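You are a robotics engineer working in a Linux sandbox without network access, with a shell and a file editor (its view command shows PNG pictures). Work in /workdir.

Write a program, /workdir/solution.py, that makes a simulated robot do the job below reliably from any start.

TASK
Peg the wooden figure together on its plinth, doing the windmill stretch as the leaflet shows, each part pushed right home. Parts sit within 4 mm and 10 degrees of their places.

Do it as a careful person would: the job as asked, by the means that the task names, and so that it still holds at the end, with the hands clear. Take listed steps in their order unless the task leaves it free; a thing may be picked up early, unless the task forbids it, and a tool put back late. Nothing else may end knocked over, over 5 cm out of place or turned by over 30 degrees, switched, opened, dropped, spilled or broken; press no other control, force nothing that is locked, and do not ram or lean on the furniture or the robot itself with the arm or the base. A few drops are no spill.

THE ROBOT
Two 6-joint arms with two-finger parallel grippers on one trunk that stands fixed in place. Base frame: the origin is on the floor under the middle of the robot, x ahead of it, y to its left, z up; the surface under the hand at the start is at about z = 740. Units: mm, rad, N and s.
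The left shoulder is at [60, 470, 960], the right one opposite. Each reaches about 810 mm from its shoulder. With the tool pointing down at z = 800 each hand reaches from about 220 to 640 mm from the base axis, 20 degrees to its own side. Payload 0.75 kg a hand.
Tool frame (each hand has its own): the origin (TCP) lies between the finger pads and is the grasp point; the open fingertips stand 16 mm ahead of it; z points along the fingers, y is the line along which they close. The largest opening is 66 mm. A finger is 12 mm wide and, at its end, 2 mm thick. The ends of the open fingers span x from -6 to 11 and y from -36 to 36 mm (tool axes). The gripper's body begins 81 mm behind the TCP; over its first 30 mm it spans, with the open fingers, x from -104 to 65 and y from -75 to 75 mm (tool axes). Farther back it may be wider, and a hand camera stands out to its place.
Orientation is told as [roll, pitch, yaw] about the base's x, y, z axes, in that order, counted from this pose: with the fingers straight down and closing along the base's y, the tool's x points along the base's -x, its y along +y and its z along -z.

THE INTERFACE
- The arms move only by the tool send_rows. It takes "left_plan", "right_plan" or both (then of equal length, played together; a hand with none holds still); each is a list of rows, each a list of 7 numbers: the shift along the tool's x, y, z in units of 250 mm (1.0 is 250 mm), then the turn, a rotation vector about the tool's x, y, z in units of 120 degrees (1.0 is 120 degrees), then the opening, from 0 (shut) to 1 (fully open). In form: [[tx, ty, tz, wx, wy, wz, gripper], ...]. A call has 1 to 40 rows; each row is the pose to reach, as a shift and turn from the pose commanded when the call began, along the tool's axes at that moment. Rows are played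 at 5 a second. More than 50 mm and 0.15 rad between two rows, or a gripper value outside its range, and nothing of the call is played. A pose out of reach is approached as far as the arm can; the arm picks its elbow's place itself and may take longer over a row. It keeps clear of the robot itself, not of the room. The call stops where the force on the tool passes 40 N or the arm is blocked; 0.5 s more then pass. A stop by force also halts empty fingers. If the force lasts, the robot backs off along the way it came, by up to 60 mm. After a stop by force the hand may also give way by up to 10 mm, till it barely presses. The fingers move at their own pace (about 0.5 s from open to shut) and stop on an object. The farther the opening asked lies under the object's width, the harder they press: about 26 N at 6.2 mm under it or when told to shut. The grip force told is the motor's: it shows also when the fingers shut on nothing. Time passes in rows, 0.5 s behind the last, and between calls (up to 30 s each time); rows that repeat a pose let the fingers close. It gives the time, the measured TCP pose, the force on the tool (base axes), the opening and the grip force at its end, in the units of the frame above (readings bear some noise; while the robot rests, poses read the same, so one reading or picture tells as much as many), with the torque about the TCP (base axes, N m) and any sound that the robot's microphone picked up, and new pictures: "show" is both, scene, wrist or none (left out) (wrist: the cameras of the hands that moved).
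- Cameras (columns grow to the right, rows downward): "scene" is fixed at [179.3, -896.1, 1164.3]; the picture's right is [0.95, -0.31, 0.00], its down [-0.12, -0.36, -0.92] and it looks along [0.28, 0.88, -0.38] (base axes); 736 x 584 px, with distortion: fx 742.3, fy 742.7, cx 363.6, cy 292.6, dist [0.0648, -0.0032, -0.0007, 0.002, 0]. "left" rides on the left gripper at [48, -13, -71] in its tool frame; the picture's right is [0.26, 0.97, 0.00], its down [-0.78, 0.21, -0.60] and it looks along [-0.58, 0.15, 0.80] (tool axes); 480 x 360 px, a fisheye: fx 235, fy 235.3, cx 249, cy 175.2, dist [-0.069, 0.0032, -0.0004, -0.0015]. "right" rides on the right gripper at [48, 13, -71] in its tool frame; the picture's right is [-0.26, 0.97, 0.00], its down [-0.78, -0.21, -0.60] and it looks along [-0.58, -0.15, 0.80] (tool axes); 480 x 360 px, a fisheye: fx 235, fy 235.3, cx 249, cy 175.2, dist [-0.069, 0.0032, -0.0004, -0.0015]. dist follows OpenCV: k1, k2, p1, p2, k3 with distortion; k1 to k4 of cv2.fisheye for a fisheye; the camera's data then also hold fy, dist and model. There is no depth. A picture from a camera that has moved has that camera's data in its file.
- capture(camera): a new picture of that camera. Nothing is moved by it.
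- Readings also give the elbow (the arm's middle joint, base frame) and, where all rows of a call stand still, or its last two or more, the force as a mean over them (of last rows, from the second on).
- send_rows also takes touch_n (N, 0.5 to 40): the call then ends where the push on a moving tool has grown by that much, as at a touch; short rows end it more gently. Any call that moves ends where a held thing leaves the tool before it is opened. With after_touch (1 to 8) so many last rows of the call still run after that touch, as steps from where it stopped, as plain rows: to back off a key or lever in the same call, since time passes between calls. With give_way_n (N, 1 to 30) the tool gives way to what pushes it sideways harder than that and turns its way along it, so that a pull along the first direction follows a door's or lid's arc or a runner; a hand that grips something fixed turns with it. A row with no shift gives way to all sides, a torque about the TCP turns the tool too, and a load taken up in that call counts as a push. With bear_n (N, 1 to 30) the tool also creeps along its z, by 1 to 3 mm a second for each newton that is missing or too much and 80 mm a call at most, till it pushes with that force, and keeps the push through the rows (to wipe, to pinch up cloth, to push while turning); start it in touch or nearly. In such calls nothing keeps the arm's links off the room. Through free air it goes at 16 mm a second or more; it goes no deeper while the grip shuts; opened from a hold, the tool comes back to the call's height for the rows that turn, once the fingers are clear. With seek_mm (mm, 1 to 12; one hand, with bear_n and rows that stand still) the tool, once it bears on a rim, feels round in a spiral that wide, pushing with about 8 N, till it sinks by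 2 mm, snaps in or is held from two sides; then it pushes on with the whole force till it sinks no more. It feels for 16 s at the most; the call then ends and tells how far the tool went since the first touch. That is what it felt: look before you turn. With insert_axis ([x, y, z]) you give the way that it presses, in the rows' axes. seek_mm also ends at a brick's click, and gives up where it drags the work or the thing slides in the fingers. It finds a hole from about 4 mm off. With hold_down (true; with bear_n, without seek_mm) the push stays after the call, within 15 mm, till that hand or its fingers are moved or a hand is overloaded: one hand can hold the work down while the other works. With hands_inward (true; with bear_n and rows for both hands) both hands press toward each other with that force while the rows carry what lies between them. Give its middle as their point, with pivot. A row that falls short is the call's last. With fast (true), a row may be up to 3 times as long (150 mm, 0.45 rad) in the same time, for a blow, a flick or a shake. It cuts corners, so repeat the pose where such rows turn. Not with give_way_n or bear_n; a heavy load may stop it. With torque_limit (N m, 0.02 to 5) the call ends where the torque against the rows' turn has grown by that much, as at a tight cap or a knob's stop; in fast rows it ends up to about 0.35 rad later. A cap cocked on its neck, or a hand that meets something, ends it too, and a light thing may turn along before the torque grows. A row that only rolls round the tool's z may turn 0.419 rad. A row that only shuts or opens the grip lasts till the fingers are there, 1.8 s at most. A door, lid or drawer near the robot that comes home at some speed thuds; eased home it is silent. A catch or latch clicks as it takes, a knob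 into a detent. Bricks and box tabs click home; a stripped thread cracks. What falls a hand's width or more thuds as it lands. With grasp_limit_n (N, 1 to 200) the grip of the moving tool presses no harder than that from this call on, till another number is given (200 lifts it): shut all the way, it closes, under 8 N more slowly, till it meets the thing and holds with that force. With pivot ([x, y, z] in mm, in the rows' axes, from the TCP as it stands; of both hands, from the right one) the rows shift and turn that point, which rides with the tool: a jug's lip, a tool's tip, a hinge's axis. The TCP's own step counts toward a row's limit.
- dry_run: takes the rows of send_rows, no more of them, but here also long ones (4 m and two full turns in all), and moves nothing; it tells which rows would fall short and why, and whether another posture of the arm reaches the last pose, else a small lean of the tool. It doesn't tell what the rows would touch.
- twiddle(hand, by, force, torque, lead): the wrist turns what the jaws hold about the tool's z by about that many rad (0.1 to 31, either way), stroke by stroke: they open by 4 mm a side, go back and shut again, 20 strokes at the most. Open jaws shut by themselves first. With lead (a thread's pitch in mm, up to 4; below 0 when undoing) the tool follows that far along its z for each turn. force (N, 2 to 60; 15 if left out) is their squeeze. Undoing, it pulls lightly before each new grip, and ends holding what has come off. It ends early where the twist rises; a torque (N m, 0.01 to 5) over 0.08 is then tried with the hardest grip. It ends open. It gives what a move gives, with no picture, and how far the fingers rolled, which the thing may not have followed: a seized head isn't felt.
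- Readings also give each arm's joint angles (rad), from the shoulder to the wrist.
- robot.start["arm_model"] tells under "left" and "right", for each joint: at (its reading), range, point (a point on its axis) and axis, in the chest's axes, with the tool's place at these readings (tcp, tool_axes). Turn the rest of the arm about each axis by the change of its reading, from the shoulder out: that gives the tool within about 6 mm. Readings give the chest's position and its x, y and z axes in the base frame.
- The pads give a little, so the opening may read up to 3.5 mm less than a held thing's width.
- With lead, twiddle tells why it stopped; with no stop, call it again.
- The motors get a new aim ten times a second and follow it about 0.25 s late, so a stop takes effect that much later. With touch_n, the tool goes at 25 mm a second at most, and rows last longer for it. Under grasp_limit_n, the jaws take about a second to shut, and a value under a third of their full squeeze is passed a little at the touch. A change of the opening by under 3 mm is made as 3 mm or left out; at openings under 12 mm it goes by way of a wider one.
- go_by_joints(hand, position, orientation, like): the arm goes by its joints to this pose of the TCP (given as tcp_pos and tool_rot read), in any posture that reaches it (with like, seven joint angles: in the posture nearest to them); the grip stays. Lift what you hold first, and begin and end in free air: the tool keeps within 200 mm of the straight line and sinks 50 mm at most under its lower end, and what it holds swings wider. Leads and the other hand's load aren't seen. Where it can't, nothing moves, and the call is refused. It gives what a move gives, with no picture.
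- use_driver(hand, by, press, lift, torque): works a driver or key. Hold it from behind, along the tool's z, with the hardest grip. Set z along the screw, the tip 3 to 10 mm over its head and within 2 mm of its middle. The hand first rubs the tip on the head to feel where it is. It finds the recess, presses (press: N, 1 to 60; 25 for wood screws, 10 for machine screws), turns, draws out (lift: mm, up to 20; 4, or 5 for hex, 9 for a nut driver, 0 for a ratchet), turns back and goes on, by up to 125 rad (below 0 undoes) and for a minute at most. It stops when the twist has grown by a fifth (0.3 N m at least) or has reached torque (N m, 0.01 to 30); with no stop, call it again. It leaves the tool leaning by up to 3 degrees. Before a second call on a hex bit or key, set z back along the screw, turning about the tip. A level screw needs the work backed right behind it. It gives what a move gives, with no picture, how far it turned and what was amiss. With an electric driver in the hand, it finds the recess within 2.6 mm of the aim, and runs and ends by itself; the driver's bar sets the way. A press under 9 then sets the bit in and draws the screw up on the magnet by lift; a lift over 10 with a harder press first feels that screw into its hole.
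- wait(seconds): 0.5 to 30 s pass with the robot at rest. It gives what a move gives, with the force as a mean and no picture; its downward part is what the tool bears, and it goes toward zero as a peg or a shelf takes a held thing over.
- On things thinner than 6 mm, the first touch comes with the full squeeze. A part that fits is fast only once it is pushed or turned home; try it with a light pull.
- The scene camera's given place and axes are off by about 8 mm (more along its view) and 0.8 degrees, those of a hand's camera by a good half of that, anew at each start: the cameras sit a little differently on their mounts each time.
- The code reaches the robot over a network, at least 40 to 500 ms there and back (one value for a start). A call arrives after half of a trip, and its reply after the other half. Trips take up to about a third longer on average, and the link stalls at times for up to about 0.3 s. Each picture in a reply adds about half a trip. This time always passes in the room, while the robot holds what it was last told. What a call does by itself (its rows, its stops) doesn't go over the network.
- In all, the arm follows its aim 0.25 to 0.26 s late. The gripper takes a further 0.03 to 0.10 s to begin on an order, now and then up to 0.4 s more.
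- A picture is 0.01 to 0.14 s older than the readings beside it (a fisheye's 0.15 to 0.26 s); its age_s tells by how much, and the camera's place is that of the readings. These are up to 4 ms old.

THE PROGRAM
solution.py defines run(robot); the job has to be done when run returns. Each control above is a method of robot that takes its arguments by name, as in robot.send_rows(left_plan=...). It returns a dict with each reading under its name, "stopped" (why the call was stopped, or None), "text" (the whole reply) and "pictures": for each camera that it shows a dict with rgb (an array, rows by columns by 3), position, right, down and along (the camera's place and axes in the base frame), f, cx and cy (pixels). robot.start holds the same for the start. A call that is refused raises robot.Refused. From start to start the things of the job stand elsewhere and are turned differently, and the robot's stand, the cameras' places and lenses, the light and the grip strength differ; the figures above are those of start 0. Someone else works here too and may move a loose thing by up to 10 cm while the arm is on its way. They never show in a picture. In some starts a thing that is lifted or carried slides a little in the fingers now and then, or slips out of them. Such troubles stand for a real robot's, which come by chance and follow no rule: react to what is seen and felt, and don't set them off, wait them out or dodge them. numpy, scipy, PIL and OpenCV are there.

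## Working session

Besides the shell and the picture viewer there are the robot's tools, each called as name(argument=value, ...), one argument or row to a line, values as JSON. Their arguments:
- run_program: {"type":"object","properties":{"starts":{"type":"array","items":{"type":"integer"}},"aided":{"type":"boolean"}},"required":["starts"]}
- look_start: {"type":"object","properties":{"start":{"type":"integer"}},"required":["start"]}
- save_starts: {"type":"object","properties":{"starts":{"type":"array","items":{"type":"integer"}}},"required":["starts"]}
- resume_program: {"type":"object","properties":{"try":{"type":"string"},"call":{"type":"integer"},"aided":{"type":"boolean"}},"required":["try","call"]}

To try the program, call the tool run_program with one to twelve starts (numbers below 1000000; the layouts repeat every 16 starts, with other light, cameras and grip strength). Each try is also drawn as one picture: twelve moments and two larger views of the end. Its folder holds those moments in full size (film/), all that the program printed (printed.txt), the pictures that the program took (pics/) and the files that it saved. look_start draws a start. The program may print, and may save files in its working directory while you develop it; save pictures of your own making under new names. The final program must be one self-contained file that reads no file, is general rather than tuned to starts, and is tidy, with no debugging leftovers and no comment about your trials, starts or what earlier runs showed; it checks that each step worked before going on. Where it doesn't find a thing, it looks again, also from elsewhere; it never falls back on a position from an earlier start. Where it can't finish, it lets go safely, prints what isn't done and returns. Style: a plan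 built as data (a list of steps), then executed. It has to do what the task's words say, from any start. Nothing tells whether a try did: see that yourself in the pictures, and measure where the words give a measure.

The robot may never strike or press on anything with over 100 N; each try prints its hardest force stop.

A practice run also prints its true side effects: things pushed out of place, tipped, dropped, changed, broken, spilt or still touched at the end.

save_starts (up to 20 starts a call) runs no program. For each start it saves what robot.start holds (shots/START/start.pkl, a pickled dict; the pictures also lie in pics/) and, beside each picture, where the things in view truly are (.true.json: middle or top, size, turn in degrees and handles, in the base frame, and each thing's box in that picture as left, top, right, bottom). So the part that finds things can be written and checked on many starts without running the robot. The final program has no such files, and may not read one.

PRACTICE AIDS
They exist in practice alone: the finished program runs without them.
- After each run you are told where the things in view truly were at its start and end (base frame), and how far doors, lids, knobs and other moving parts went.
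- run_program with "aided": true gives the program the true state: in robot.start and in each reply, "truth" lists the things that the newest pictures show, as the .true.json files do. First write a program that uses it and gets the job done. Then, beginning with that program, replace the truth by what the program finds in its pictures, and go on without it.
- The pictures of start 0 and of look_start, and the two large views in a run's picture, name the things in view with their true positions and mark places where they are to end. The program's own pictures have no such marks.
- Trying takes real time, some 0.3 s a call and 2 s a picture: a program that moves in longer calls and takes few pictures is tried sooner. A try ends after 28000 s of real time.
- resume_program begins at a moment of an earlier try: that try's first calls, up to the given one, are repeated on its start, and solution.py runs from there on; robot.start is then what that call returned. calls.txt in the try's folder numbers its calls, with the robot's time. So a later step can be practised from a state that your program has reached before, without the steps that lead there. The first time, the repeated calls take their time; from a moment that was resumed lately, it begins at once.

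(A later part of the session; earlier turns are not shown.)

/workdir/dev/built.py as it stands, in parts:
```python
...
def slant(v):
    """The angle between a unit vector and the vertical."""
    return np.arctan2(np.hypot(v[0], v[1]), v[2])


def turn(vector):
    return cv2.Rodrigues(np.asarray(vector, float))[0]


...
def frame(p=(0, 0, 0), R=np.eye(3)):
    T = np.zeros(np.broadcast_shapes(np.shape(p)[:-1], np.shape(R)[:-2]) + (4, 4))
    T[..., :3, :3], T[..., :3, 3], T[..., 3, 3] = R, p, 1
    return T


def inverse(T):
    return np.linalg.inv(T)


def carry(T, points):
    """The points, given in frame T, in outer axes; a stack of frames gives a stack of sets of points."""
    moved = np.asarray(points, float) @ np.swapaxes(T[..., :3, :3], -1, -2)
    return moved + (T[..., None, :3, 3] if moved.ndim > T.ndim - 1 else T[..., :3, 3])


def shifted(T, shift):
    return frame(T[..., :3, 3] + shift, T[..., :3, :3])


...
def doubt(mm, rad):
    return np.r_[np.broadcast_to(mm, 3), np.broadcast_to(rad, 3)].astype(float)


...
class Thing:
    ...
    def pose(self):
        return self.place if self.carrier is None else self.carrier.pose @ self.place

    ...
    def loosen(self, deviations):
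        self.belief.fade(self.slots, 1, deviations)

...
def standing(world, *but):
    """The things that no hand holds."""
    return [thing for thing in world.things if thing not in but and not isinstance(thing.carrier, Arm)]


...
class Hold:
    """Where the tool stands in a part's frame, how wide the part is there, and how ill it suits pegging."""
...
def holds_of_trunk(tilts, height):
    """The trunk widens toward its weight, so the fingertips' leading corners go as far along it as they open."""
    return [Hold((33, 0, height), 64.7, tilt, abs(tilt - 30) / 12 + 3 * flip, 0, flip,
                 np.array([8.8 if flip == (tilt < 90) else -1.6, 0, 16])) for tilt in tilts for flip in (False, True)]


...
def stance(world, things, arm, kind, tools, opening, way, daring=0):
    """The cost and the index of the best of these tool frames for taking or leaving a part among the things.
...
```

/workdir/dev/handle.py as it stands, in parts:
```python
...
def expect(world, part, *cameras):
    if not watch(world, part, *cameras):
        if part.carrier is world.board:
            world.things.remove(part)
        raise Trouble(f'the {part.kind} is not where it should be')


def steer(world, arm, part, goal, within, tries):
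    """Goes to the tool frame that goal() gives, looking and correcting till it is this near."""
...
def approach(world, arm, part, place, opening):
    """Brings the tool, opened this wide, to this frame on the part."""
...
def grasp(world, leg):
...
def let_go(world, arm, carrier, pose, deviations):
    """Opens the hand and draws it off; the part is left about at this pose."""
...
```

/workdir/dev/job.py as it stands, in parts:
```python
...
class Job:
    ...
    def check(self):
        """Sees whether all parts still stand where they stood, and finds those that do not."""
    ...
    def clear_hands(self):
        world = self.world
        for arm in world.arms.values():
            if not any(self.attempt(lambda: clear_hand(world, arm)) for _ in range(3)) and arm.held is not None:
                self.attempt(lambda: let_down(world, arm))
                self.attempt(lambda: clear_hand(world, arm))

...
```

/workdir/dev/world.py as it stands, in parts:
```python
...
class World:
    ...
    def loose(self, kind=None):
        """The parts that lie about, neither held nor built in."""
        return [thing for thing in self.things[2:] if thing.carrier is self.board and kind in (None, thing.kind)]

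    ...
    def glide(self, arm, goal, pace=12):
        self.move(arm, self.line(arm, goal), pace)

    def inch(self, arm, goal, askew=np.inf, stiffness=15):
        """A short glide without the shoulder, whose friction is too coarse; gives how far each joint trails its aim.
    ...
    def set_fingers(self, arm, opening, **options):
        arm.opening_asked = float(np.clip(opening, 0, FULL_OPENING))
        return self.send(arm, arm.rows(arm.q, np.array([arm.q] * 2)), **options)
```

```bash
cd /workdir && rm -rf runs/059_* && echo /workdir/runs/056_start223/ck_626.pkl > dev/resume.txt && cat > dev/hook.py <<'EOF'
import numpy as np
def tr(): return [t for t in tap.truth if 'trunk' in t['name']][0]
job.check(); part=world.loose('trunk')[0]
def tilted(arm,deg):
    ax=part.pose[:3,1]; at=carry(arm.pose,[3,0,14])
    return frame(at,turn(ax*np.radians(deg)))@frame(-at)@arm.pose
def poll(arm,n): return ' '.join(str(int((world.set_fingers(arm,0),tr()['tilt'])[1])) for _ in range(n))
for hand,tilt,z,test in [('left',45,50,'high'),('left',45,50,'tilt'),('left',45,56,'tilt'),('left',45,44,'tilt'),('left',35,62,'tilt'),('right',55,50,'tilt')]:
    arm=world.arms[hand]; hold=B.holds_of_trunk([tilt],z)[0]
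    if np.isinf(stance(world,standing(world,part),arm,'trunk',(part.pose@hold.tool)[None],66,UP)[0]): tap.say('RESULT no',hand,tilt); continue
    try:
        grasp(world,Leg(part,arm,hold,np.eye(4))); start=arm.pose; p0=part.pose; z0=tr()['centre'][2]
        for far in (3,7,12,18): world.inch(arm,shifted(start,far*UP))
        low=arm.pose
        tap.say('RESULT',hand,tilt,z,test,'w',arm.opening,gap(part.place,inverse(hold.tool))[:3],poll(arm,2))
        if test=='high':
            world.glide(arm,tilted(arm,-12),4); world.glide(arm,shifted(arm.pose,30*UP),6)
            tap.say('RESULT   high',tr()['centre'][2]-z0,poll(arm,40))
        else:
            for k in range(5):
                t0=tr()['tilt']; world.glide(arm,tilted(arm,2.5),2); tap.say('RESULT   hand %.1f'%np.degrees(slant(part.pose[:3,2])),poll(arm,5))
                if tr()['tilt']-t0>5: break
        world.glide(arm,low,4); world.inch(arm,start); world.set_fingers(arm,0)
        let_go(world,arm,world.board,p0,doubt(4,0.06)); expect(world,part,hand)
    except Trouble as e:
        tap.say('RESULT',hand,tilt,'trouble',e,tr()['centre'],tr()['tilt']); job.clear_hands(); job.check(); part=world.loose('trunk')[0]
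        if abs(tr()['tilt']-29)>3: break
EOF
```

```text
(no output)
```

resume_program(
  try="056_start223",
  call=626,
  aided=true,
)

```text
start 223: the program ran to its end; ended at 1461 s after 310 calls; force stops 0; side effects: none; picture: runs/060_start223/film.png
truly, at the start (base frame, mm): toy shoe middle [360.0, 94.0, 766.0], turned 5.0 degrees; toy shoe middle [423.0, -417.0, 766.0], turned -2.0 degrees; figure shin middle [435.0, 32.0, 787.0], turned -92.0 degrees; figure shin middle [331.0, -168.0, 787.0], turned -113.0 degrees; figure thigh middle [651.0, 137.0, 789.0], turned -89.0 degrees; figure thigh middle [405.0, -240.0, 789.0], turned -163.0 degrees; hip block middle [536.0, -274.0, 771.0], turned 87.0 degrees; pegged arm middle [600.0, 140.0, 821.0], turned -90.0 degrees; figure trunk middle [548.0, 50.0, 807.0], turned -90.0 degrees; wristband arm middle [610.0, -380.0, 813.0], turned -90.0 degrees; figure head middle [623.0, -127.0, 780.0], turned -10.0 degrees; massage knob middle [341.0, -740.0, 753.0], turned 90.0 degrees; massage knob middle [341.0, -680.0, 753.0], turned 90.0 degrees; massage knob middle [341.0, -800.0, 753.0], turned 90.0 degrees; massage knob middle [341.0, -620.0, 753.0], turned 90.0 degrees; machine housing middle [461.0, -710.0, 765.0], turned -90.0 degrees
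truly, at the end (base frame, mm): toy shoe middle [501.0, -93.0, 784.0], turned -90.0 degrees; figure shin middle [515.0, -93.0, 829.0], turned -63.0 degrees; figure thigh middle [515.0, -92.0, 897.0], turned -62.0 degrees; hip block middle [515.0, -125.0, 949.0], turned 91.0 degrees; pegged arm middle [415.0, -125.0, 839.0], turned -155.0 degrees; figure trunk middle [383.0, 80.0, 789.0], turned -30.0 degrees; figure head middle [396.0, -4.0, 780.0], turned 14.0 degrees; weighted plinth middle [460.0, -125.0, 763.0], turned -90.0 degrees; figure kit board middle [485.0, -125.0, 778.0], turned -90.0 degrees
```

```bash
cd /workdir && grep -E "RESULT|Error|STOP" runs/060_start223/notes.txt | cut -c1-260
```

```text
[644] RESULT left 45 50 high w 64.8 [ 0.1 -0.3  0.5] 29 29
[686] RESULT   high 39.0 16 16 16 16 16 16 17 17 17 17 17 17 17 17 17 17 17 17 17 17 17 17 17 17 17 17 17 17 17 18 18 18 18 18 18 18 18 18 18 18
[712] RESULT left 45 50 tilt w 64.6 [-0.2 -0.3 -0.3] 29 29
[718] RESULT   hand 30.3 31 31 31 31 31
[724] RESULT   hand 32.5 33 33 33 33 33
[730] RESULT   hand 35.4 36 36 36 37 37
[736] RESULT   hand 38.0 36 36 37 37 37
[742] RESULT   hand 40.4 36 36 36 37 37
[768] RESULT left 45 56 tilt w 65.2 [-0.6 -0.3  0.2] 29 29
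[774] RESULT   hand 30.1 30 30 30 31 31
[780] RESULT   hand 32.6 31 32 32 32 32
[786] RESULT   hand 35.4 31 31 31 32 32
[792] RESULT   hand 37.8 31 31 31 31 32
[798] RESULT   hand 40.3 31 31 31 31 31
[817] RESULT left 45 trouble the fingers missed the trunk [381.0, 78.0, 789.0] 29
[840] RESULT left 35 62 tilt w 65.2 [-0.2  0.  -0.6] 29 29
[846] RESULT   hand 30.4 31 31 31 31 31
[852] RESULT   hand 33.0 33 33 34 34 34
[858] RESULT   hand 35.5 34 34 34 34 34
[864] RESULT   hand 37.8 34 34 34 34 34
[870] RESULT   hand 40.6 34 34 34 34 34
[897] RESULT right 55 50 tilt w 65.0 [ 1.1 -0.3 -0.4] 32 32
[903] RESULT   hand 35.1 35 35 35 35 35
[909] RESULT   hand 37.4 40 40 40 40 40
[915] RESULT   hand 39.9 40 40 40 40 40
[921] RESULT   hand 42.4 40 40 40 40 40
[927] RESULT   hand 44.7 40 40 40 40 40
```

```bash
cd /workdir && cat > dev/hook.py <<'EOF'
import numpy as np
def tr(): return [t for t in tap.truth if 'trunk' in t['name']][0]
job.check(); part=world.loose('trunk')[0]
def tilted(arm,deg):
    ax=part.pose[:3,1]; at=carry(arm.pose,[3,0,14])
    return frame(at,turn(ax*np.radians(deg)))@frame(-at)@arm.pose
def now(): return np.degrees(np.arctan2(-part.pose[2,0],part.pose[2,2]))
def slip(): return '%.0f/%d'%(now(),tr()['tilt'])
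for hand,tilt,z in [('left',45,50)]:
    arm=world.arms[hand]; hold=B.holds_of_trunk([tilt],z)[0]
    try:
        grasp(world,Leg(part,arm,hold,np.eye(4))); start=arm.pose; p0=part.pose; z0=tr()['centre'][2]
        for far in (3,7,12,18): world.inch(arm,shifted(start,far*UP))
        world.glide(arm,shifted(tilted(arm,-15),25*UP),4)
        tap.say('RESULT',hand,tilt,z,'w',arm.opening,gap(part.place,inverse(hold.tool))[:3],slip())
        for t in (10,20,25,30,35,40,45):
            world.glide(arm,tilted(arm,t-now()),3); out=[slip()]; here=arm.pose
            for pace in (14,26):
                for shift in ((0,0,70),(0,70,40),(0,0,0)):
                    world.glide(arm,shifted(here,shift),pace); out.append(slip())
            tap.say('RESULT  ',t,*out,arm.opening)
    except Trouble as e:
        tap.say('RESULT',t,*out,'trouble',e,tr()['centre'],tr()['tilt'])
EOF
```

```text
(no output)
```

resume_program(
  try="056_start223",
  call=626,
  aided=true,
)

```text
start 223: the program ran to its end; ended at 1094 s after 43 calls; force stops 0; side effects: fig trunk on the floor; picture: runs/061_start223/film.png
truly, at the start (base frame, mm): toy shoe middle [360.0, 94.0, 766.0], turned 5.0 degrees; toy shoe middle [423.0, -417.0, 766.0], turned -2.0 degrees; figure shin middle [435.0, 32.0, 787.0], turned -92.0 degrees; figure shin middle [331.0, -168.0, 787.0], turned -113.0 degrees; figure thigh middle [651.0, 137.0, 789.0], turned -89.0 degrees; figure thigh middle [405.0, -240.0, 789.0], turned -163.0 degrees; hip block middle [536.0, -274.0, 771.0], turned 87.0 degrees; pegged arm middle [600.0, 140.0, 821.0], turned -90.0 degrees; figure trunk middle [548.0, 50.0, 807.0], turned -90.0 degrees; wristband arm middle [610.0, -380.0, 813.0],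 turned -90.0 degrees; figure head middle [623.0, -127.0, 780.0], turned -10.0 degrees; massage knob middle [341.0, -740.0, 753.0], turned 90.0 degrees; massage knob middle [341.0, -680.0, 753.0], turned 90.0 degrees; massage knob middle [341.0, -800.0, 753.0], turned 90.0 degrees; massage knob middle [341.0, -620.0, 753.0], turned 90.0 degrees; machine housing middle [461.0, -710.0, 765.0], turned -90.0 degrees
truly, at the end (base frame, mm): toy shoe middle [501.0, -159.0, 784.0], turned -88.0 degrees; toy shoe middle [501.0, -93.0, 784.0], turned -90.0 degrees; figure shin middle [515.0, -158.0, 829.0], turned -125.0 degrees; figure shin middle [514.0, -93.0, 829.0], turned -63.0 degrees; figure thigh middle [515.0, -158.0, 897.0], turned 142.0 degrees; figure thigh middle [515.0, -92.0, 897.0], turned -62.0 degrees; hip block middle [515.0, -125.0, 949.0], turned 91.0 degrees; pegged arm middle [415.0, -125.0, 839.0], turned -155.0 degrees; figure trunk middle [202.0, 99.0, 562.0], turned -72.0 degrees; figure head middle [464.0, -12.0, 768.0], turned -171.0 degrees; weighted plinth middle [460.0, -126.0, 763.0], turned -90.0 degrees; figure kit board middle [485.0, -125.0, 778.0], turned -90.0 degrees; kneading disc middle [370.0, -525.0, 751.0], turned -90.0 degrees; massage knob middle [341.0, -620.0, 753.0], turned 90.0 degrees; massage knob middle [341.0, -680.0, 753.0], turned 90.0 degrees; kneading disc middle [488.0, -525.0, 751.0], turned -90.0 degrees
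```

```bash
cd /workdir && grep -E "RESULT|Error|STOP" runs/061_start223/notes.txt | cut -c1-260
```

```text
[643] RESULT left 45 50 w 64.8 [-0.1 -0.3 -1.2] 13/14
[650] RESULT   10 10/10 9/10 10/11 10/10 10/10 10/10 11/11 64.8
[657] RESULT   20 19/20 19/20 20/20 20/20 18/19 20/21 19/20 64.8
[664] RESULT   25 25/26 25/26 25/26 25/26 24/26 25/26 25/26 64.8
[669]    STOP stopped in row 8 (left hand): the held thing left the tool; the commanded pose is now the measured one
[669] RESULT 30 29/31 29/31 30/31 29/32 trouble the left arm stopped: stopped in row 8 (left hand): the held thing left the tool; the commanded pose is now the measured one [239.0, 92.0, 724.0] 35
```

```bash
cd /workdir && cat > dev/hook.py <<'EOF'
import numpy as np
def tr(): return [t for t in tap.truth if 'trunk' in t['name']][0]
job.check(); part=world.loose('trunk')[0]
def poll(arm,n): return ' '.join(str(int((world.set_fingers(arm,0),tr()['tilt'])[1])) for _ in range(n))
for hand,tilt,x,z in [('left',45,33,50),('left',45,32,57),('left',45,32,64),('left',45,32,70),('left',45,33,76),('left',25,32,64),('left',55,32,64),('left',55,32,70),('left',25,32,70)]:
    arm=world.arms[hand]; hold=Hold((x,0,z),64.7,tilt,0,0,False,np.array([-1.6,0,16]))
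    if np.isinf(stance(world,standing(world,part),arm,'trunk',(part.pose@hold.tool)[None],66,UP)[0]): tap.say('RESULT no',hand,tilt); continue
    try:
        p0=part.pose
        for lim in (200,19,16,13,10,8):
            if lim==200: B.approach(world,arm,part,hold.tool,66)
            else: B.steer(world,arm,part,lambda:part.pose@hold.tool,1.8,3)
            world.set_fingers(arm,0,grasp_limit_n=lim); world.set_fingers(arm,0); r=world.set_fingers(arm,0); start=arm.pose; z0=tr()['centre'][2]
            g=gap(inverse(arm.pose)@part.pose,inverse(hold.tool))[:3]
            for far in (5,12): world.inch(arm,shifted(start,far*UP))
            res=poll(arm,4); t=tr()['tilt']
            tap.say('RESULT',hand,tilt,x,z,'lim',lim,'F',r[hand+'_grip_force'],'w',arm.opening,g,'rise',tr()['centre'][2]-z0,res)
            world.inch(arm,shifted(start,2*UP)); world.set_fingers(arm,66,grasp_limit_n=200); world.set_fingers(arm,66)
            part.loosen(doubt(2,0.04)); expect(world,part,hand)
            if t>32: break
        arm.held=part; world.set_fingers(arm,66); let_go(world,arm,world.board,part.pose,doubt(2,0.04)); expect(world,part,hand)
    except Trouble as e:
        tap.say('RESULT',hand,tilt,'trouble',e,tr()['centre'],tr()['tilt']); job.clear_hands(); job.check(); part=world.loose('trunk')[0]
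        if abs(tr()['tilt']-29)>3: break
EOF
```

```text
(no output)
```

resume_program(
  try="056_start223",
  call=626,
  aided=true,
)

```text
start 223: the program ran to its end; ended at 1895 s after 681 calls; force stops 0; side effects: none; picture: runs/062_start223/film.png
truly, at the start (base frame, mm): toy shoe middle [360.0, 94.0, 766.0], turned 5.0 degrees; toy shoe middle [423.0, -417.0, 766.0], turned -2.0 degrees; figure shin middle [435.0, 32.0, 787.0], turned -92.0 degrees; figure shin middle [331.0, -168.0, 787.0], turned -113.0 degrees; figure thigh middle [651.0, 137.0, 789.0], turned -89.0 degrees; figure thigh middle [405.0, -240.0, 789.0], turned -163.0 degrees; hip block middle [536.0, -274.0, 771.0], turned 87.0 degrees; pegged arm middle [600.0, 140.0, 821.0], turned -90.0 degrees; figure trunk middle [548.0, 50.0, 807.0], turned -90.0 degrees; wristband arm middle [610.0, -380.0, 813.0], turned -90.0 degrees; figure head middle [623.0, -127.0, 780.0], turned -10.0 degrees; massage knob middle [341.0, -740.0, 753.0], turned 90.0 degrees; massage knob middle [341.0, -680.0, 753.0], turned 90.0 degrees; massage knob middle [341.0, -800.0, 753.0], turned 90.0 degrees; massage knob middle [341.0, -620.0, 753.0], turned 90.0 degrees; machine housing middle [461.0, -710.0, 765.0], turned -90.0 degrees
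truly, at the end (base frame, mm): toy shoe middle [501.0, -159.0, 784.0], turned -88.0 degrees; toy shoe middle [501.0, -93.0, 784.0], turned -90.0 degrees; figure shin middle [515.0, -158.0, 829.0], turned -125.0 degrees; figure shin middle [515.0, -93.0, 829.0], turned -63.0 degrees; figure thigh middle [515.0, -158.0, 897.0], turned 142.0 degrees; figure thigh middle [515.0, -92.0, 897.0], turned -62.0 degrees; hip block middle [515.0, -125.0, 949.0], turned 91.0 degrees; pegged arm middle [415.0, -125.0, 839.0], turned -155.0 degrees; figure trunk middle [356.0, 153.0, 785.0], turned -35.0 degrees; figure head middle [397.0, -4.0, 780.0], turned 14.0 degrees; kneading disc middle [370.0, -525.0, 751.0], turned -90.0 degrees; weighted plinth middle [460.0, -126.0, 763.0], turned -90.0 degrees; massage knob middle [341.0, -620.0, 753.0], turned 90.0 degrees; figure kit board middle [485.0, -125.0, 778.0], turned -90.0 degrees; massage knob middle [341.0, -680.0, 753.0], turned 90.0 degrees; kneading disc middle [488.0, -525.0, 751.0], turned -90.0 degrees
```

```bash
cd /workdir && grep -E "RESULT|Error|STOP" runs/062_start223/notes.txt | cut -c1-260
```

```text
[644] RESULT left 45 33 50 lim 200 F 22.1 w 64.4 [-0.8  0.5  0.1] rise 13.0 28 29 29 29
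[661] RESULT left 45 33 50 lim 19 F 17.5 w 64.4 [-1.1  0.2  0.9] rise 11.0 38 38 38 38
[691] RESULT left 45 32 57 lim 200 F 21.2 w 65.4 [-0.2 -0.3 -1.4] rise 15.0 29 29 29 29
[704] RESULT left 45 32 57 lim 19 F 16.4 w 65.4 [-0.1 -0.7 -1.7] rise 12.0 39 39 39 39
[732] RESULT left 45 32 64 lim 200 F 21.4 w 64.8 [0.9 0.5 0.2] rise 13.0 29 29 29 29
[747] RESULT left 45 32 64 lim 19 F 16.8 w 65.4 [ 0.3 -0.7 -1.6] rise 14.0 28 28 28 29
[762] RESULT left 45 32 64 lim 16 F 13.7 w 65.4 [-0.5 -0.4 -0.7] rise 13.0 29 29 29 29
[779] RESULT left 45 32 64 lim 13 F 11.0 w 65.0 [-0.6 -0.1 -0.3] rise 13.0 32 32 32 32
[792] RESULT left 45 32 64 lim 10 F 8.4 w 64.2 [ 0.5  0.  -0.1] rise 8.0 35 35 35 35
[820] RESULT left 45 32 70 lim 200 F 21.9 w 64.2 [ 0.4 -0.3  0.2] rise 13.0 29 29 29 29
[835] RESULT left 45 32 70 lim 19 F 17.0 w 64.4 [ 0.5 -0.1  0.1] rise 11.0 29 29 29 29
[852] RESULT left 45 32 70 lim 16 F 13.0 w 64.2 [-0.   1.8  1. ] rise 13.0 28 28 28 28
[867] RESULT left 45 32 70 lim 13 F 12.8 w 64.4 [0.6 0.4 0.6] rise 12.0 29 29 29 29
[884] RESULT left 45 32 70 lim 10 F 8.2 w 58.5 [-0.2 -0.3 -0.8] rise 1.0 33 29 29 29
[903] RESULT left 45 32 70 lim 8 F 6.7 w 60.2 [ 0.6 -0.9 -3.1] rise 0.0 29 29 29 29
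[931] RESULT left 45 33 76 lim 200 F 22.2 w 56.0 [ 0.3 -0.2 -0.2] rise 1.0 29 29 29 29
[950] RESULT left 45 33 76 lim 19 F 17.3 w 59.9 [ 0.6 -2.9 -4.2] rise 0.0 29 29 29 29
[969] RESULT left 45 33 76 lim 16 F 12.7 w 52.8 [2.2 1.2 2. ] rise 0.0 29 29 29 29
[988] RESULT left 45 33 76 lim 13 F 13.4 w 57.8 [-0.4 -0.1  0.3] rise 0.0 32 32 32 32
[1007] RESULT left 45 33 76 lim 10 F 10.9 w 56.6 [ 0.9 -0.1  0.7] rise 0.0 33 33 33 33
[1035] RESULT left 25 32 64 lim 200 F 22.4 w 64.4 [-0.5  0.5 -0. ] rise 11.0 32 32 32 32
[1048] RESULT left 25 32 64 lim 19 F 17.7 w 64.4 [-0.3 -0.2  0.4] rise 12.0 32 32 32 32
[1063] RESULT left 25 32 64 lim 16 F 13.7 w 64.6 [-0.   0.3 -0.1] rise 13.0 32 32 32 32
[1076] RESULT left 25 32 64 lim 13 F 12.8 w 64.0 [-0.9  0.3  1. ] rise 11.0 39 39 39 39
[1104] RESULT left 55 32 64 lim 200 F 22.5 w 64.8 [ 0.   0.2 -0.6] rise 14.0 31 31 31 31
[1119] RESULT left 55 32 64 lim 19 F 17.5 w 64.4 [-0.   0.6  0.3] rise 12.0 31 31 31 31
[1136] RESULT left 55 32 64 lim 16 F 14.3 w 65.4 [ 1.4 -0.9 -1.8] rise 12.0 31 31 31 31
[1153] RESULT left 55 32 64 lim 13 F 12.7 w 64.8 [ 0.1 -0.   0.2] rise 13.0 32 32 32 32
[1168] RESULT left 55 32 64 lim 10 F 10.7 w 64.4 [-0.9  0.6  0.8] rise 13.0 41 41 41 41
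[1196] RESULT left 55 32 70 lim 200 F 22.1 w 64.4 [ 0.5  0.2 -0.6] rise 12.0 32 32 32 32
[1215] RESULT left 55 32 70 lim 19 F 17.6 w 63.8 [-1.2  1.5  2. ] rise 12.0 32 32 32 32
[1232] RESULT left 55 32 70 lim 16 F 13.7 w 64.8 [ 0.9  0.3 -0.3] rise 14.0 31 31 31 31
[1251] RESULT left 55 32 70 lim 13 F 13.6 w 63.8 [-0.7  0.8  1.6] rise 10.0 32 32 32 32
[1268] RESULT left 55 32 70 lim 10 F 8.8 w 59.5 [ 0.1 -0.5 -0.2] rise 1.0 33 33 33 33
[1296] RESULT left 25 32 70 lim 200 F 21.9 w 64.8 [ 0.7  0.1 -0.8] rise 11.0 33 33 33 33
```

```bash
cd /workdir && ls dev tools old && wc -l dev/*.py
```

```text
dev:
__pycache__
arm.py
belief.py
built.py
cam.py
exp1.py
find.py
geom.py
handle.py
harness.py
holds.py
hook.py
job.py
kit.py
lib.py
resume.txt
room.py
stub.txt
tap.py
world.py

old:
final_043.py
final_046.py
tools_v1

tools:
P.json
armfit.py
armfit2.py
ba.py
boardtest.py
bp.pkl
brief.py
build.py
calls.py
carries.pkl
ck.py
classview.py
dropdbg.py
drops.py
droptest.py
early.py
findtest.py
finger.pkl
fingerfit.py
fingerfit2.py
fitshape.py
fittrunk.py
foresee.py
foresee0.py
greentest.py
gripstats.py
headtest.py
hook_grip.py
hull.npy
insptest.py
lifts.py
mont.py
moves.py
ortho.py
ov.py
overhang.py
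plantest.py
plays.py
plays2.py
plot.py
poses.pkl
pshapes.py
regtest.py
routeshow.py
routetest.py
rowsq.py
rt.sh
starttest.py
sub.py
summ.py
tiny.py
tries.py
trunks.py
tucktest.py
   198 dev/arm.py
   119 dev/belief.py
  2595 dev/built.py
   237 dev/cam.py
    70 dev/exp1.py
   340 dev/find.py
   242 dev/geom.py
   451 dev/handle.py
   145 dev/harness.py
   267 dev/holds.py
    24 dev/hook.py
   257 dev/job.py
    96 dev/kit.py
    78 dev/lib.py
   206 dev/room.py
    39 dev/tap.py
   182 dev/world.py
  5546 total
```

```bash
cd /workdir && cat dev/holds.py
```

```text
from room import *

# ---------------------------------------------------------------- ways to hold the parts

UP = np.array([0, 0, 1.0])
DOWN = np.diag([-1.0, 1, -1])
PAD, SHALLOW, TIP = np.array([[2, 0, 5], [3, 0, 10], [3.6, 0, 12]])
BACK, RISE, SWEEP = 50, 32, 45


class Hold:
    """Where the tool stands in a part's frame, how wide the part is there, and how ill it suits pegging."""

    def __init__(self, at, width, tilt, cost, heading=0, flip=False, pad=PAD, spare=18):
        R = rot_z(np.radians(heading)) @ rot_y(-np.radians(tilt)) @ DOWN @ rot_z(np.pi * flip)
        self.tool, self.width, self.cost = frame(at - R @ pad, R), width, cost
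        self.opening = min(FULL_OPENING, width + spare)
        self.risk = 2 * flip + 4 * np.isinf(cost) + (18 - spare) / 2


def holds_at(at, width, tilts, best, extra=0, heading=0, pad=PAD):
    return [Hold(at, width, tilt, extra + abs(tilt - best) / 12 + 3 * flip, heading, flip, pad)
            for tilt in tilts for flip in (False, True)]


def holds_by_peg(height, headings=(0,), tilts=(10, 30, 45, 60)):
    """Holds with the fingertips on the peg that a part has on top: good for carrying only."""
    return [Hold((0, 0, height + 8.2), 8, tilt, np.inf, heading, pad=TIP) for tilt in tilts for heading in headings]


def holds_of_trunk(tilts, height):
    """The trunk widens toward its weight, so the fingertips' leading corners go as far along it as they open."""
    return [Hold((33, 0, height), 64.7, tilt, abs(tilt - 30) / 12 + 3 * flip, 0, flip,
                 np.array([8.8 if flip == (tilt < 90) else -1.6, 0, 16])) for tilt in tilts for flip in (False, True)]


HOLDS = {
    'shoe': holds_at((-2, 0, 16.5), 29, range(-45, 46, 15), 35) + holds_by_peg(24, range(0, 360, 20)),
    'shin': holds_at((0, 0, 46), 31, range(0, 121, 15), 45) + holds_by_peg(66),
    'thigh': holds_at((0, 0, 48), 40, range(0, 121, 15), 45) + holds_by_peg(70),
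    'hip block': holds_at((0, 0, 19), 46, range(0, 51, 10), 30, heading=90) + holds_by_peg(34, range(0, 180, 20)),
    'pegged arm': (holds_at((0, 0, 66), 22, range(45, 106, 15), 60)
                   + holds_at((0, 0, 114), 26, range(15, 76, 15), 60, 3)
                   + holds_at((0, 0, 66), 22, range(45, 106, 15), 60, 2, pad=SHALLOW)),
    'trunk': holds_of_trunk(range(15, 56, 10), 50),
    'wristband arm': (holds_at((0, 0, 62), 22, range(45, 106, 15), 60)
                      + holds_at((0, 0, 62), 22, range(45, 106, 15), 60, 2, pad=SHALLOW)),
    'head': holds_at((0, 0, 26), 42, range(0, 106, 15), 30),
}


def holds_across(kind, heights):
    """Shallow holds across a round part that lies."""
    loft = SHAPES[kind].lofts[0]
    widths = 2 * np.interp(heights, loft.levels, loft.outlines[:, 0, 0])
    kinds = [(range(45, 151, 15), 0, SHALLOW, 18), (range(45, 151, 8), 0, TIP, 12), (range(49, 151, 8), 5, TIP, 12)]
    return [Hold((0, 0, z), width, tilt, np.inf, heading, False, pad, spare)
            for z, width in zip(heights, widths) for tilts, heading, pad, spare in kinds for tilt in tilts]


def holds_on_faces(at, width, pointing):
    """Holds with the fingertips on the underside and the top of a part that lies on its side."""
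    holds = [Hold((0, 0, 0), width, tilt, np.inf, 0, flip, TIP)
             for tilt in range(-45, 46, 15) for flip in (False, True)]
    for hold in holds:
        hold.tool = frame(at, rot_z(np.radians(pointing - 90)) @ rot_x(np.pi / 2)) @ hold.tool
    return holds


# Further holds, which only serve to pick up a part that has fallen.
AROUND = range(0, 360, 15)
RIGHTING_HOLDS = {
    'shoe': (holds_at((-2, 0, 10), 30, range(60, 301, 20), 0, pad=SHALLOW)
             + holds_by_peg(24, AROUND, (75, 90, 105, 120))
             + holds_on_faces((0, 9.5, 12), 24, -90) + holds_on_faces((0, -9.5, 12), 24, 90)),
    'shin': holds_across('shin', (8, 30, 46, 60)),
    'thigh': holds_across('thigh', (10, 28, 46, 62)),
    'hip block': (holds_at((0, 0, 12), 45, range(60, 181, 15), 0, heading=90, pad=SHALLOW)
                  + holds_at((0, 0, 12), 45, range(105, 166, 15), 0, heading=-90, pad=SHALLOW)
                  + holds_by_peg(34, AROUND[:12], (75, 90, 105))
                  + [hold for y in (-16, 16) for side in (-1, 1)
                     for hold in holds_on_faces((10 * side, y, 17), 34, 90 + 90 * side)]),
    'pegged arm': holds_across('pegged arm', (8, 36, 66, 92, 120)),
    'trunk': holds_by_peg(106, AROUND, (30, 50, 70, 90)) + holds_of_trunk(range(70, 171, 10), 76),
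    'wristband arm': holds_across('wristband arm', (14, 38, 62, 90, 109)),
    'head': holds_across('head', (22,)),
}
RESTS = {kind: frame([0, 0, 7.45], rot_y(np.radians(28.85))) if kind == 'trunk' else np.eye(4) for kind in HOLDS}
SPINS = {kind: frame(R=rot_z(np.arange(count) * 2 * np.pi / count))
         for kind in HOLDS for count in [36 if kind in ROUND else 2 if kind == 'hip block' else 1]}


def reach_costs(arm, kind, tools, way, daring=0):
    """The postures for coming, holding and lifting at each of these tool frames, and how awkward they are."""
    shifts = [np.zeros(3), -tools[..., :3, 2] * BACK, way * RISE]
    q = arm.joints_for(np.stack([shifted(tools, shift) for shift in shifts], -3))
    margin, toil = joint_margin(q).min(-1), overload(q[..., 2, :], kind)
    twist = 0.5 * np.abs(q[..., 0, 3]) + 0.2 * np.abs(q[..., 0, 5])
    costs = 20 * np.maximum(0, 0.3 - margin) + twist + 10 * toil * (1 + toil / 2)
    return q, np.where((margin > -0.08 * daring) & (np.ptp(q, axis=-2).max(-1) < 0.8), costs, np.inf)


def stance(world, things, arm, kind, tools, opening, way, daring=0):
    """The cost and the index of the best of these tool frames for taking or leaving a part among the things.

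    With daring, up to 1, it may do with less room and go nearer to the ends of the arm's reach.
    """
    q, costs = reach_costs(arm, kind, tools, way, daring)
    best, least = (np.inf, None), 2 - 5 * daring
    for i in np.argsort(costs):
        if costs[i] >= best[0]:
            break
        points, radii = arm.balls(np.concatenate([q[i], (q[i, :1] + q[i, 1:]) / 2]), opening)
        palm, fingers = radii > 0, points[:, radii == 0]
        room = room_for(world, things, points[:, palm], radii[palm]).min() - 3
        if room > least and room_for(world, things, fingers, 0).min() > least:
            room = min(room, room_for(world, things, fingers + 7 * UP, 0).min() + 3)
            best = min(best, (costs[i] + 10 * (max(0, 15 - room) / 12) ** 2, i), key=lambda found: found[0])
    return best


def free_rests(world, things, kind, rest):
    """Poses in which such a part can rest like this on the board among the things, and how hemmed in it is there."""
    rest = shifted(rest, -carry(rest, SHAPES[kind].centre) * (1, 1, 0))
    turns = np.radians(np.arange(0, 360 / len(SPINS[kind]) if rest[2, 2] > 0.99 else 360, 20))
    spots = np.stack(np.meshgrid(np.arange(-125, 180, 20), np.arange(-280, 281, 20), 0), -1).reshape(-1, 1, 3)
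    places = (frame(spots, rot_z(turns)) @ rest).reshape(-1, 4, 4)
    foot = thinned(SKINS[kind][carry(rest, SKINS[kind])[:, 2] < 9], 8)
    low = carry(places, foot)[..., :2]
    inside = (BOARD_HALF - np.abs(low - BOARD_MIDDLE)).min((1, 2)) > 5
    off_stubs = SHAPES[kind].distance(carry(inverse(places), np.c_[STUBS, np.full(len(STUBS), 5)])).min(1) > 10
    poses = world.board.pose @ places[inside & off_stubs]
    skin, others = thinned(SKINS[kind], 14), [thing for thing in things if thing is not world.board]
    room = np.concatenate([np.minimum(room_from(things, carry(shifted(some, 12 * UP), skin), 0),
                                      room_from(others, carry(some, foot), 0)) for some in np.array_split(poses, 40)])
    return poses[room > 8], np.maximum(0, 16 - room[room > 8]) / 3


def falling_risk(world, things, points, radius):
    """How likely a part of this size that tips over at each of these points is to hit something or leave the board."""
    edge = (BOARD_HALF - np.abs(carry(inverse(world.board.pose), points)[:, :2] - BOARD_MIDDLE)).min(1)
    others = np.concatenate([carry(thing.pose, thinned(SKINS[thing.kind], 20))
                             for thing in things if thing is not world.board])
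    return np.maximum(0, 40 + radius - np.minimum(edge, cdist(points[:, :2], others[:, :2]).min(1))) / 5


class Leg:
    """One carry: this arm takes the part by this hold to its seat if final, and else to the rest or any free spot."""

    def __init__(self, part, arm, hold, spin, rest=None, final=False):
        self.part, self.arm, self.hold, self.spin, self.rest, self.final = part, arm, hold, spin, rest, final


def plan_hold(world, part, things, holds, rate, daring=0):
    """The best way to take the part where it is, by one of these holds as rate() prices them, if there is one."""
    best, spins = (np.inf, None), SPINS[part.kind]
    for hold in sorted(holds, key=rate):
        for arm in world.arms.values():
            extra = rate(hold) + 6 * world.failed_grips.count((arm, hold))
            if extra < best[0]:
                tools, way = part.pose @ spins @ hold.tool, UP * (part.carrier is world.board)
                cost, i = stance(world, things, arm, part.kind, tools, hold.opening, way, daring)
                if cost + extra < best[0]:
                    best = cost + extra, Leg(part, arm, hold, spins[i])
    return best[1]


def plan_righting(world, part, things, daring=0):
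    """A way to take a fallen part so that the hand can turn it as nearly upright as may be, if there is one."""
    def rate(hold):
        return 8 * max(0.9, slant(-(RESTS[part.kind] @ hold.tool)[:3, 2])) + hold.risk / 2

    if slant(part.pose[:3, 2]) < 0.65:
        return None
    return plan_hold(world, part, things, HOLDS[part.kind] + RIGHTING_HOLDS[part.kind], rate, daring)


class Shove:
    """A sweep of this arm's shut fingers from a tool frame, given in the part's frame, along a shift."""

    def __init__(self, part, arm, tool, shift):
        self.part, self.arm, self.tool, self.shift = part, arm, tool, shift


def plan_shove(world, part, things):
    """A way to shove a part that cannot be taken toward the robot and away from the things, if there is one."""
    rng, skin, count = world.rng, carry(part.pose, SKINS[part.kind]), 300
    ways = rot_z(rng.uniform(0, 2 * np.pi, count))[:, :, 0]
    rooms = room_from(things, skin + ways[:, None, None] * np.linspace(0, SWEEP, 5)[:, None, None] + 5 * UP, 0)
    after = carry(inverse(world.board.pose), part.middle + SWEEP * ways)[:, :2]
    others = np.concatenate([carry(thing.pose, SKINS[thing.kind]) for thing in things if thing is not world.board])
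    gains = (np.minimum(cdist(part.middle + SWEEP * ways, others).min(1), 90) - SWEEP * ways[:, 0]
             - 3 * np.maximum(0, np.abs(after - BOARD_MIDDLE) - BOARD_HALF + 40).sum(1) + rng.normal(0, 8, count))
    for i in sorted(np.flatnonzero(rooms.min(1) > min(rooms[0, 0], 2) - 1), key=lambda i: -gains[i]):
        for arm in list(world.arms.values()) * 6:
            x, y, _ = part.middle - arm.shoulder
            heading, tilt, roll = rng.normal(np.arctan2(y, x), 0.5), rng.uniform(0, 1.1), rng.normal(0, 0.7)
            R = rot_z(heading) @ rot_y(-tilt) @ DOWN @ rot_z(roll)
            spot = (part.middle + skin[rng.integers(len(skin))]) / 2
            tools = frame(spot - R @ (4, 0, 16) - ways[i] * np.arange(0, 70, 3)[:, None], R)
            fingers = carry(tools, hand_balls(0)[len(PALM):, :3])
            tool = tools[np.argmax(room_from([part], fingers, 0) > 5)]
            shifts = np.r_[np.outer((-BACK, -20), R[:, 2]), np.outer((0, 0.5, 1), ways[i] * SWEEP)]
            q = arm.joints_for(shifted(tool, shifts))
            if joint_margin(q).min() > 0.02 and np.ptp(q, axis=0).max() < 0.8:
                points, radii = arm.balls(q, 0)
                if min(room_for(world, things, points, radii).min(), room_from([part], points[:3], radii).min()) > 3:
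                    return Shove(part, arm, inverse(part.pose) @ tool, ways[i] * SWEEP)
    return None


def plan_carry(world, part, seat, now, later=None, avoid=(), daring=0):
    """The cost and the legs of the best way to bring the part to its seat.

    It is taken from among the things of now, with this much daring. With later, it is first put by, away from
    the points to avoid, to be fetched from among those things.
    """
    grips = [(arm, hold) for arm in world.arms.values() for hold in HOLDS[part.kind]]
    around = now if later is None else now + [thing for thing in later if thing not in now]
    rests, hemmed = free_rests(world, around, part.kind, RESTS[part.kind])
    poses = np.concatenate([[part.pose, seat], rests])
    ways = np.array([UP, seat[:3, 2]] + [UP] * len(rests))
    spins = SPINS[part.kind]
    costs = np.array([reach_costs(arm, part.kind, poses[:, None] @ spins @ hold.tool, ways[:, None])[1].min(1)
                      for arm, hold in grips])
    extras = np.zeros_like(costs) + [[hold.risk / 2] for _, hold in grips]
    extras[:, 0] += [6 * world.failed_grips.count(grip) for grip in grips]
    extras[:, 1] += [hold.cost for _, hold in grips]
    extras[:, 2:] += 5 + hemmed + np.maximum(0, 150 - cdist(rests[:, :3, 3], np.reshape(avoid, (-1, 3)))).sum(1) / 3
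    chosen = {}
    for _ in range(1500):
        total, path = cheapest(costs + extras, later is not None)
        if np.isinf(total):
            break
        unchecked = [edge for edge in path[:1] + path[::-1] if edge not in chosen]
        if not unchecked:
            return total, [Leg(part, *grips[grip], spins[chosen[grip, start]], poses[end], end == 1)
                           for (grip, start), (_, end) in zip(path[::2], path[1::2])]
        for grip, at in unchecked:
            arm, hold = grips[grip]
            things = now if at == 0 else around if at > 1 else later or now
            tools = poses[at] @ spins @ hold.tool
            costs[grip, at], chosen[grip, at] = stance(world, things, arm, part.kind, tools, hold.opening, ways[at],
                                                       daring * (at == 0))
            if np.isinf(costs[grip, at]):
                break
    return np.inf, []


def cheapest(costs, by_a_rest):
    """The best path of (grip, pose) pairs from pose 0 to pose 1, through up to two of the other poses."""
    taken, history, best = costs[:, 0], [], (np.inf, [])
    for legs in range(1, 4 if costs.shape[1] > 2 else 2):
        if legs > 1:
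            left = taken[:, None] + costs[:, 2:]
            again = left.min(0) + costs[:, 2:]
            history.append((left, again))
            taken = again.min(1)
        grip = np.argmin(taken + costs[:, 1])
        total, path = taken[grip] + costs[grip, 1], [(grip, 1)]
        for left, again in reversed(history):
            rest = np.argmin(again[grip])
            path = [(np.argmin(left[:, rest]), rest + 2), (grip, rest + 2)] + path
            grip = path[0][0]
        if total < best[0] and (legs > 1 or not by_a_rest):
            best = total, [(grip, 0)] + path
    return best
```

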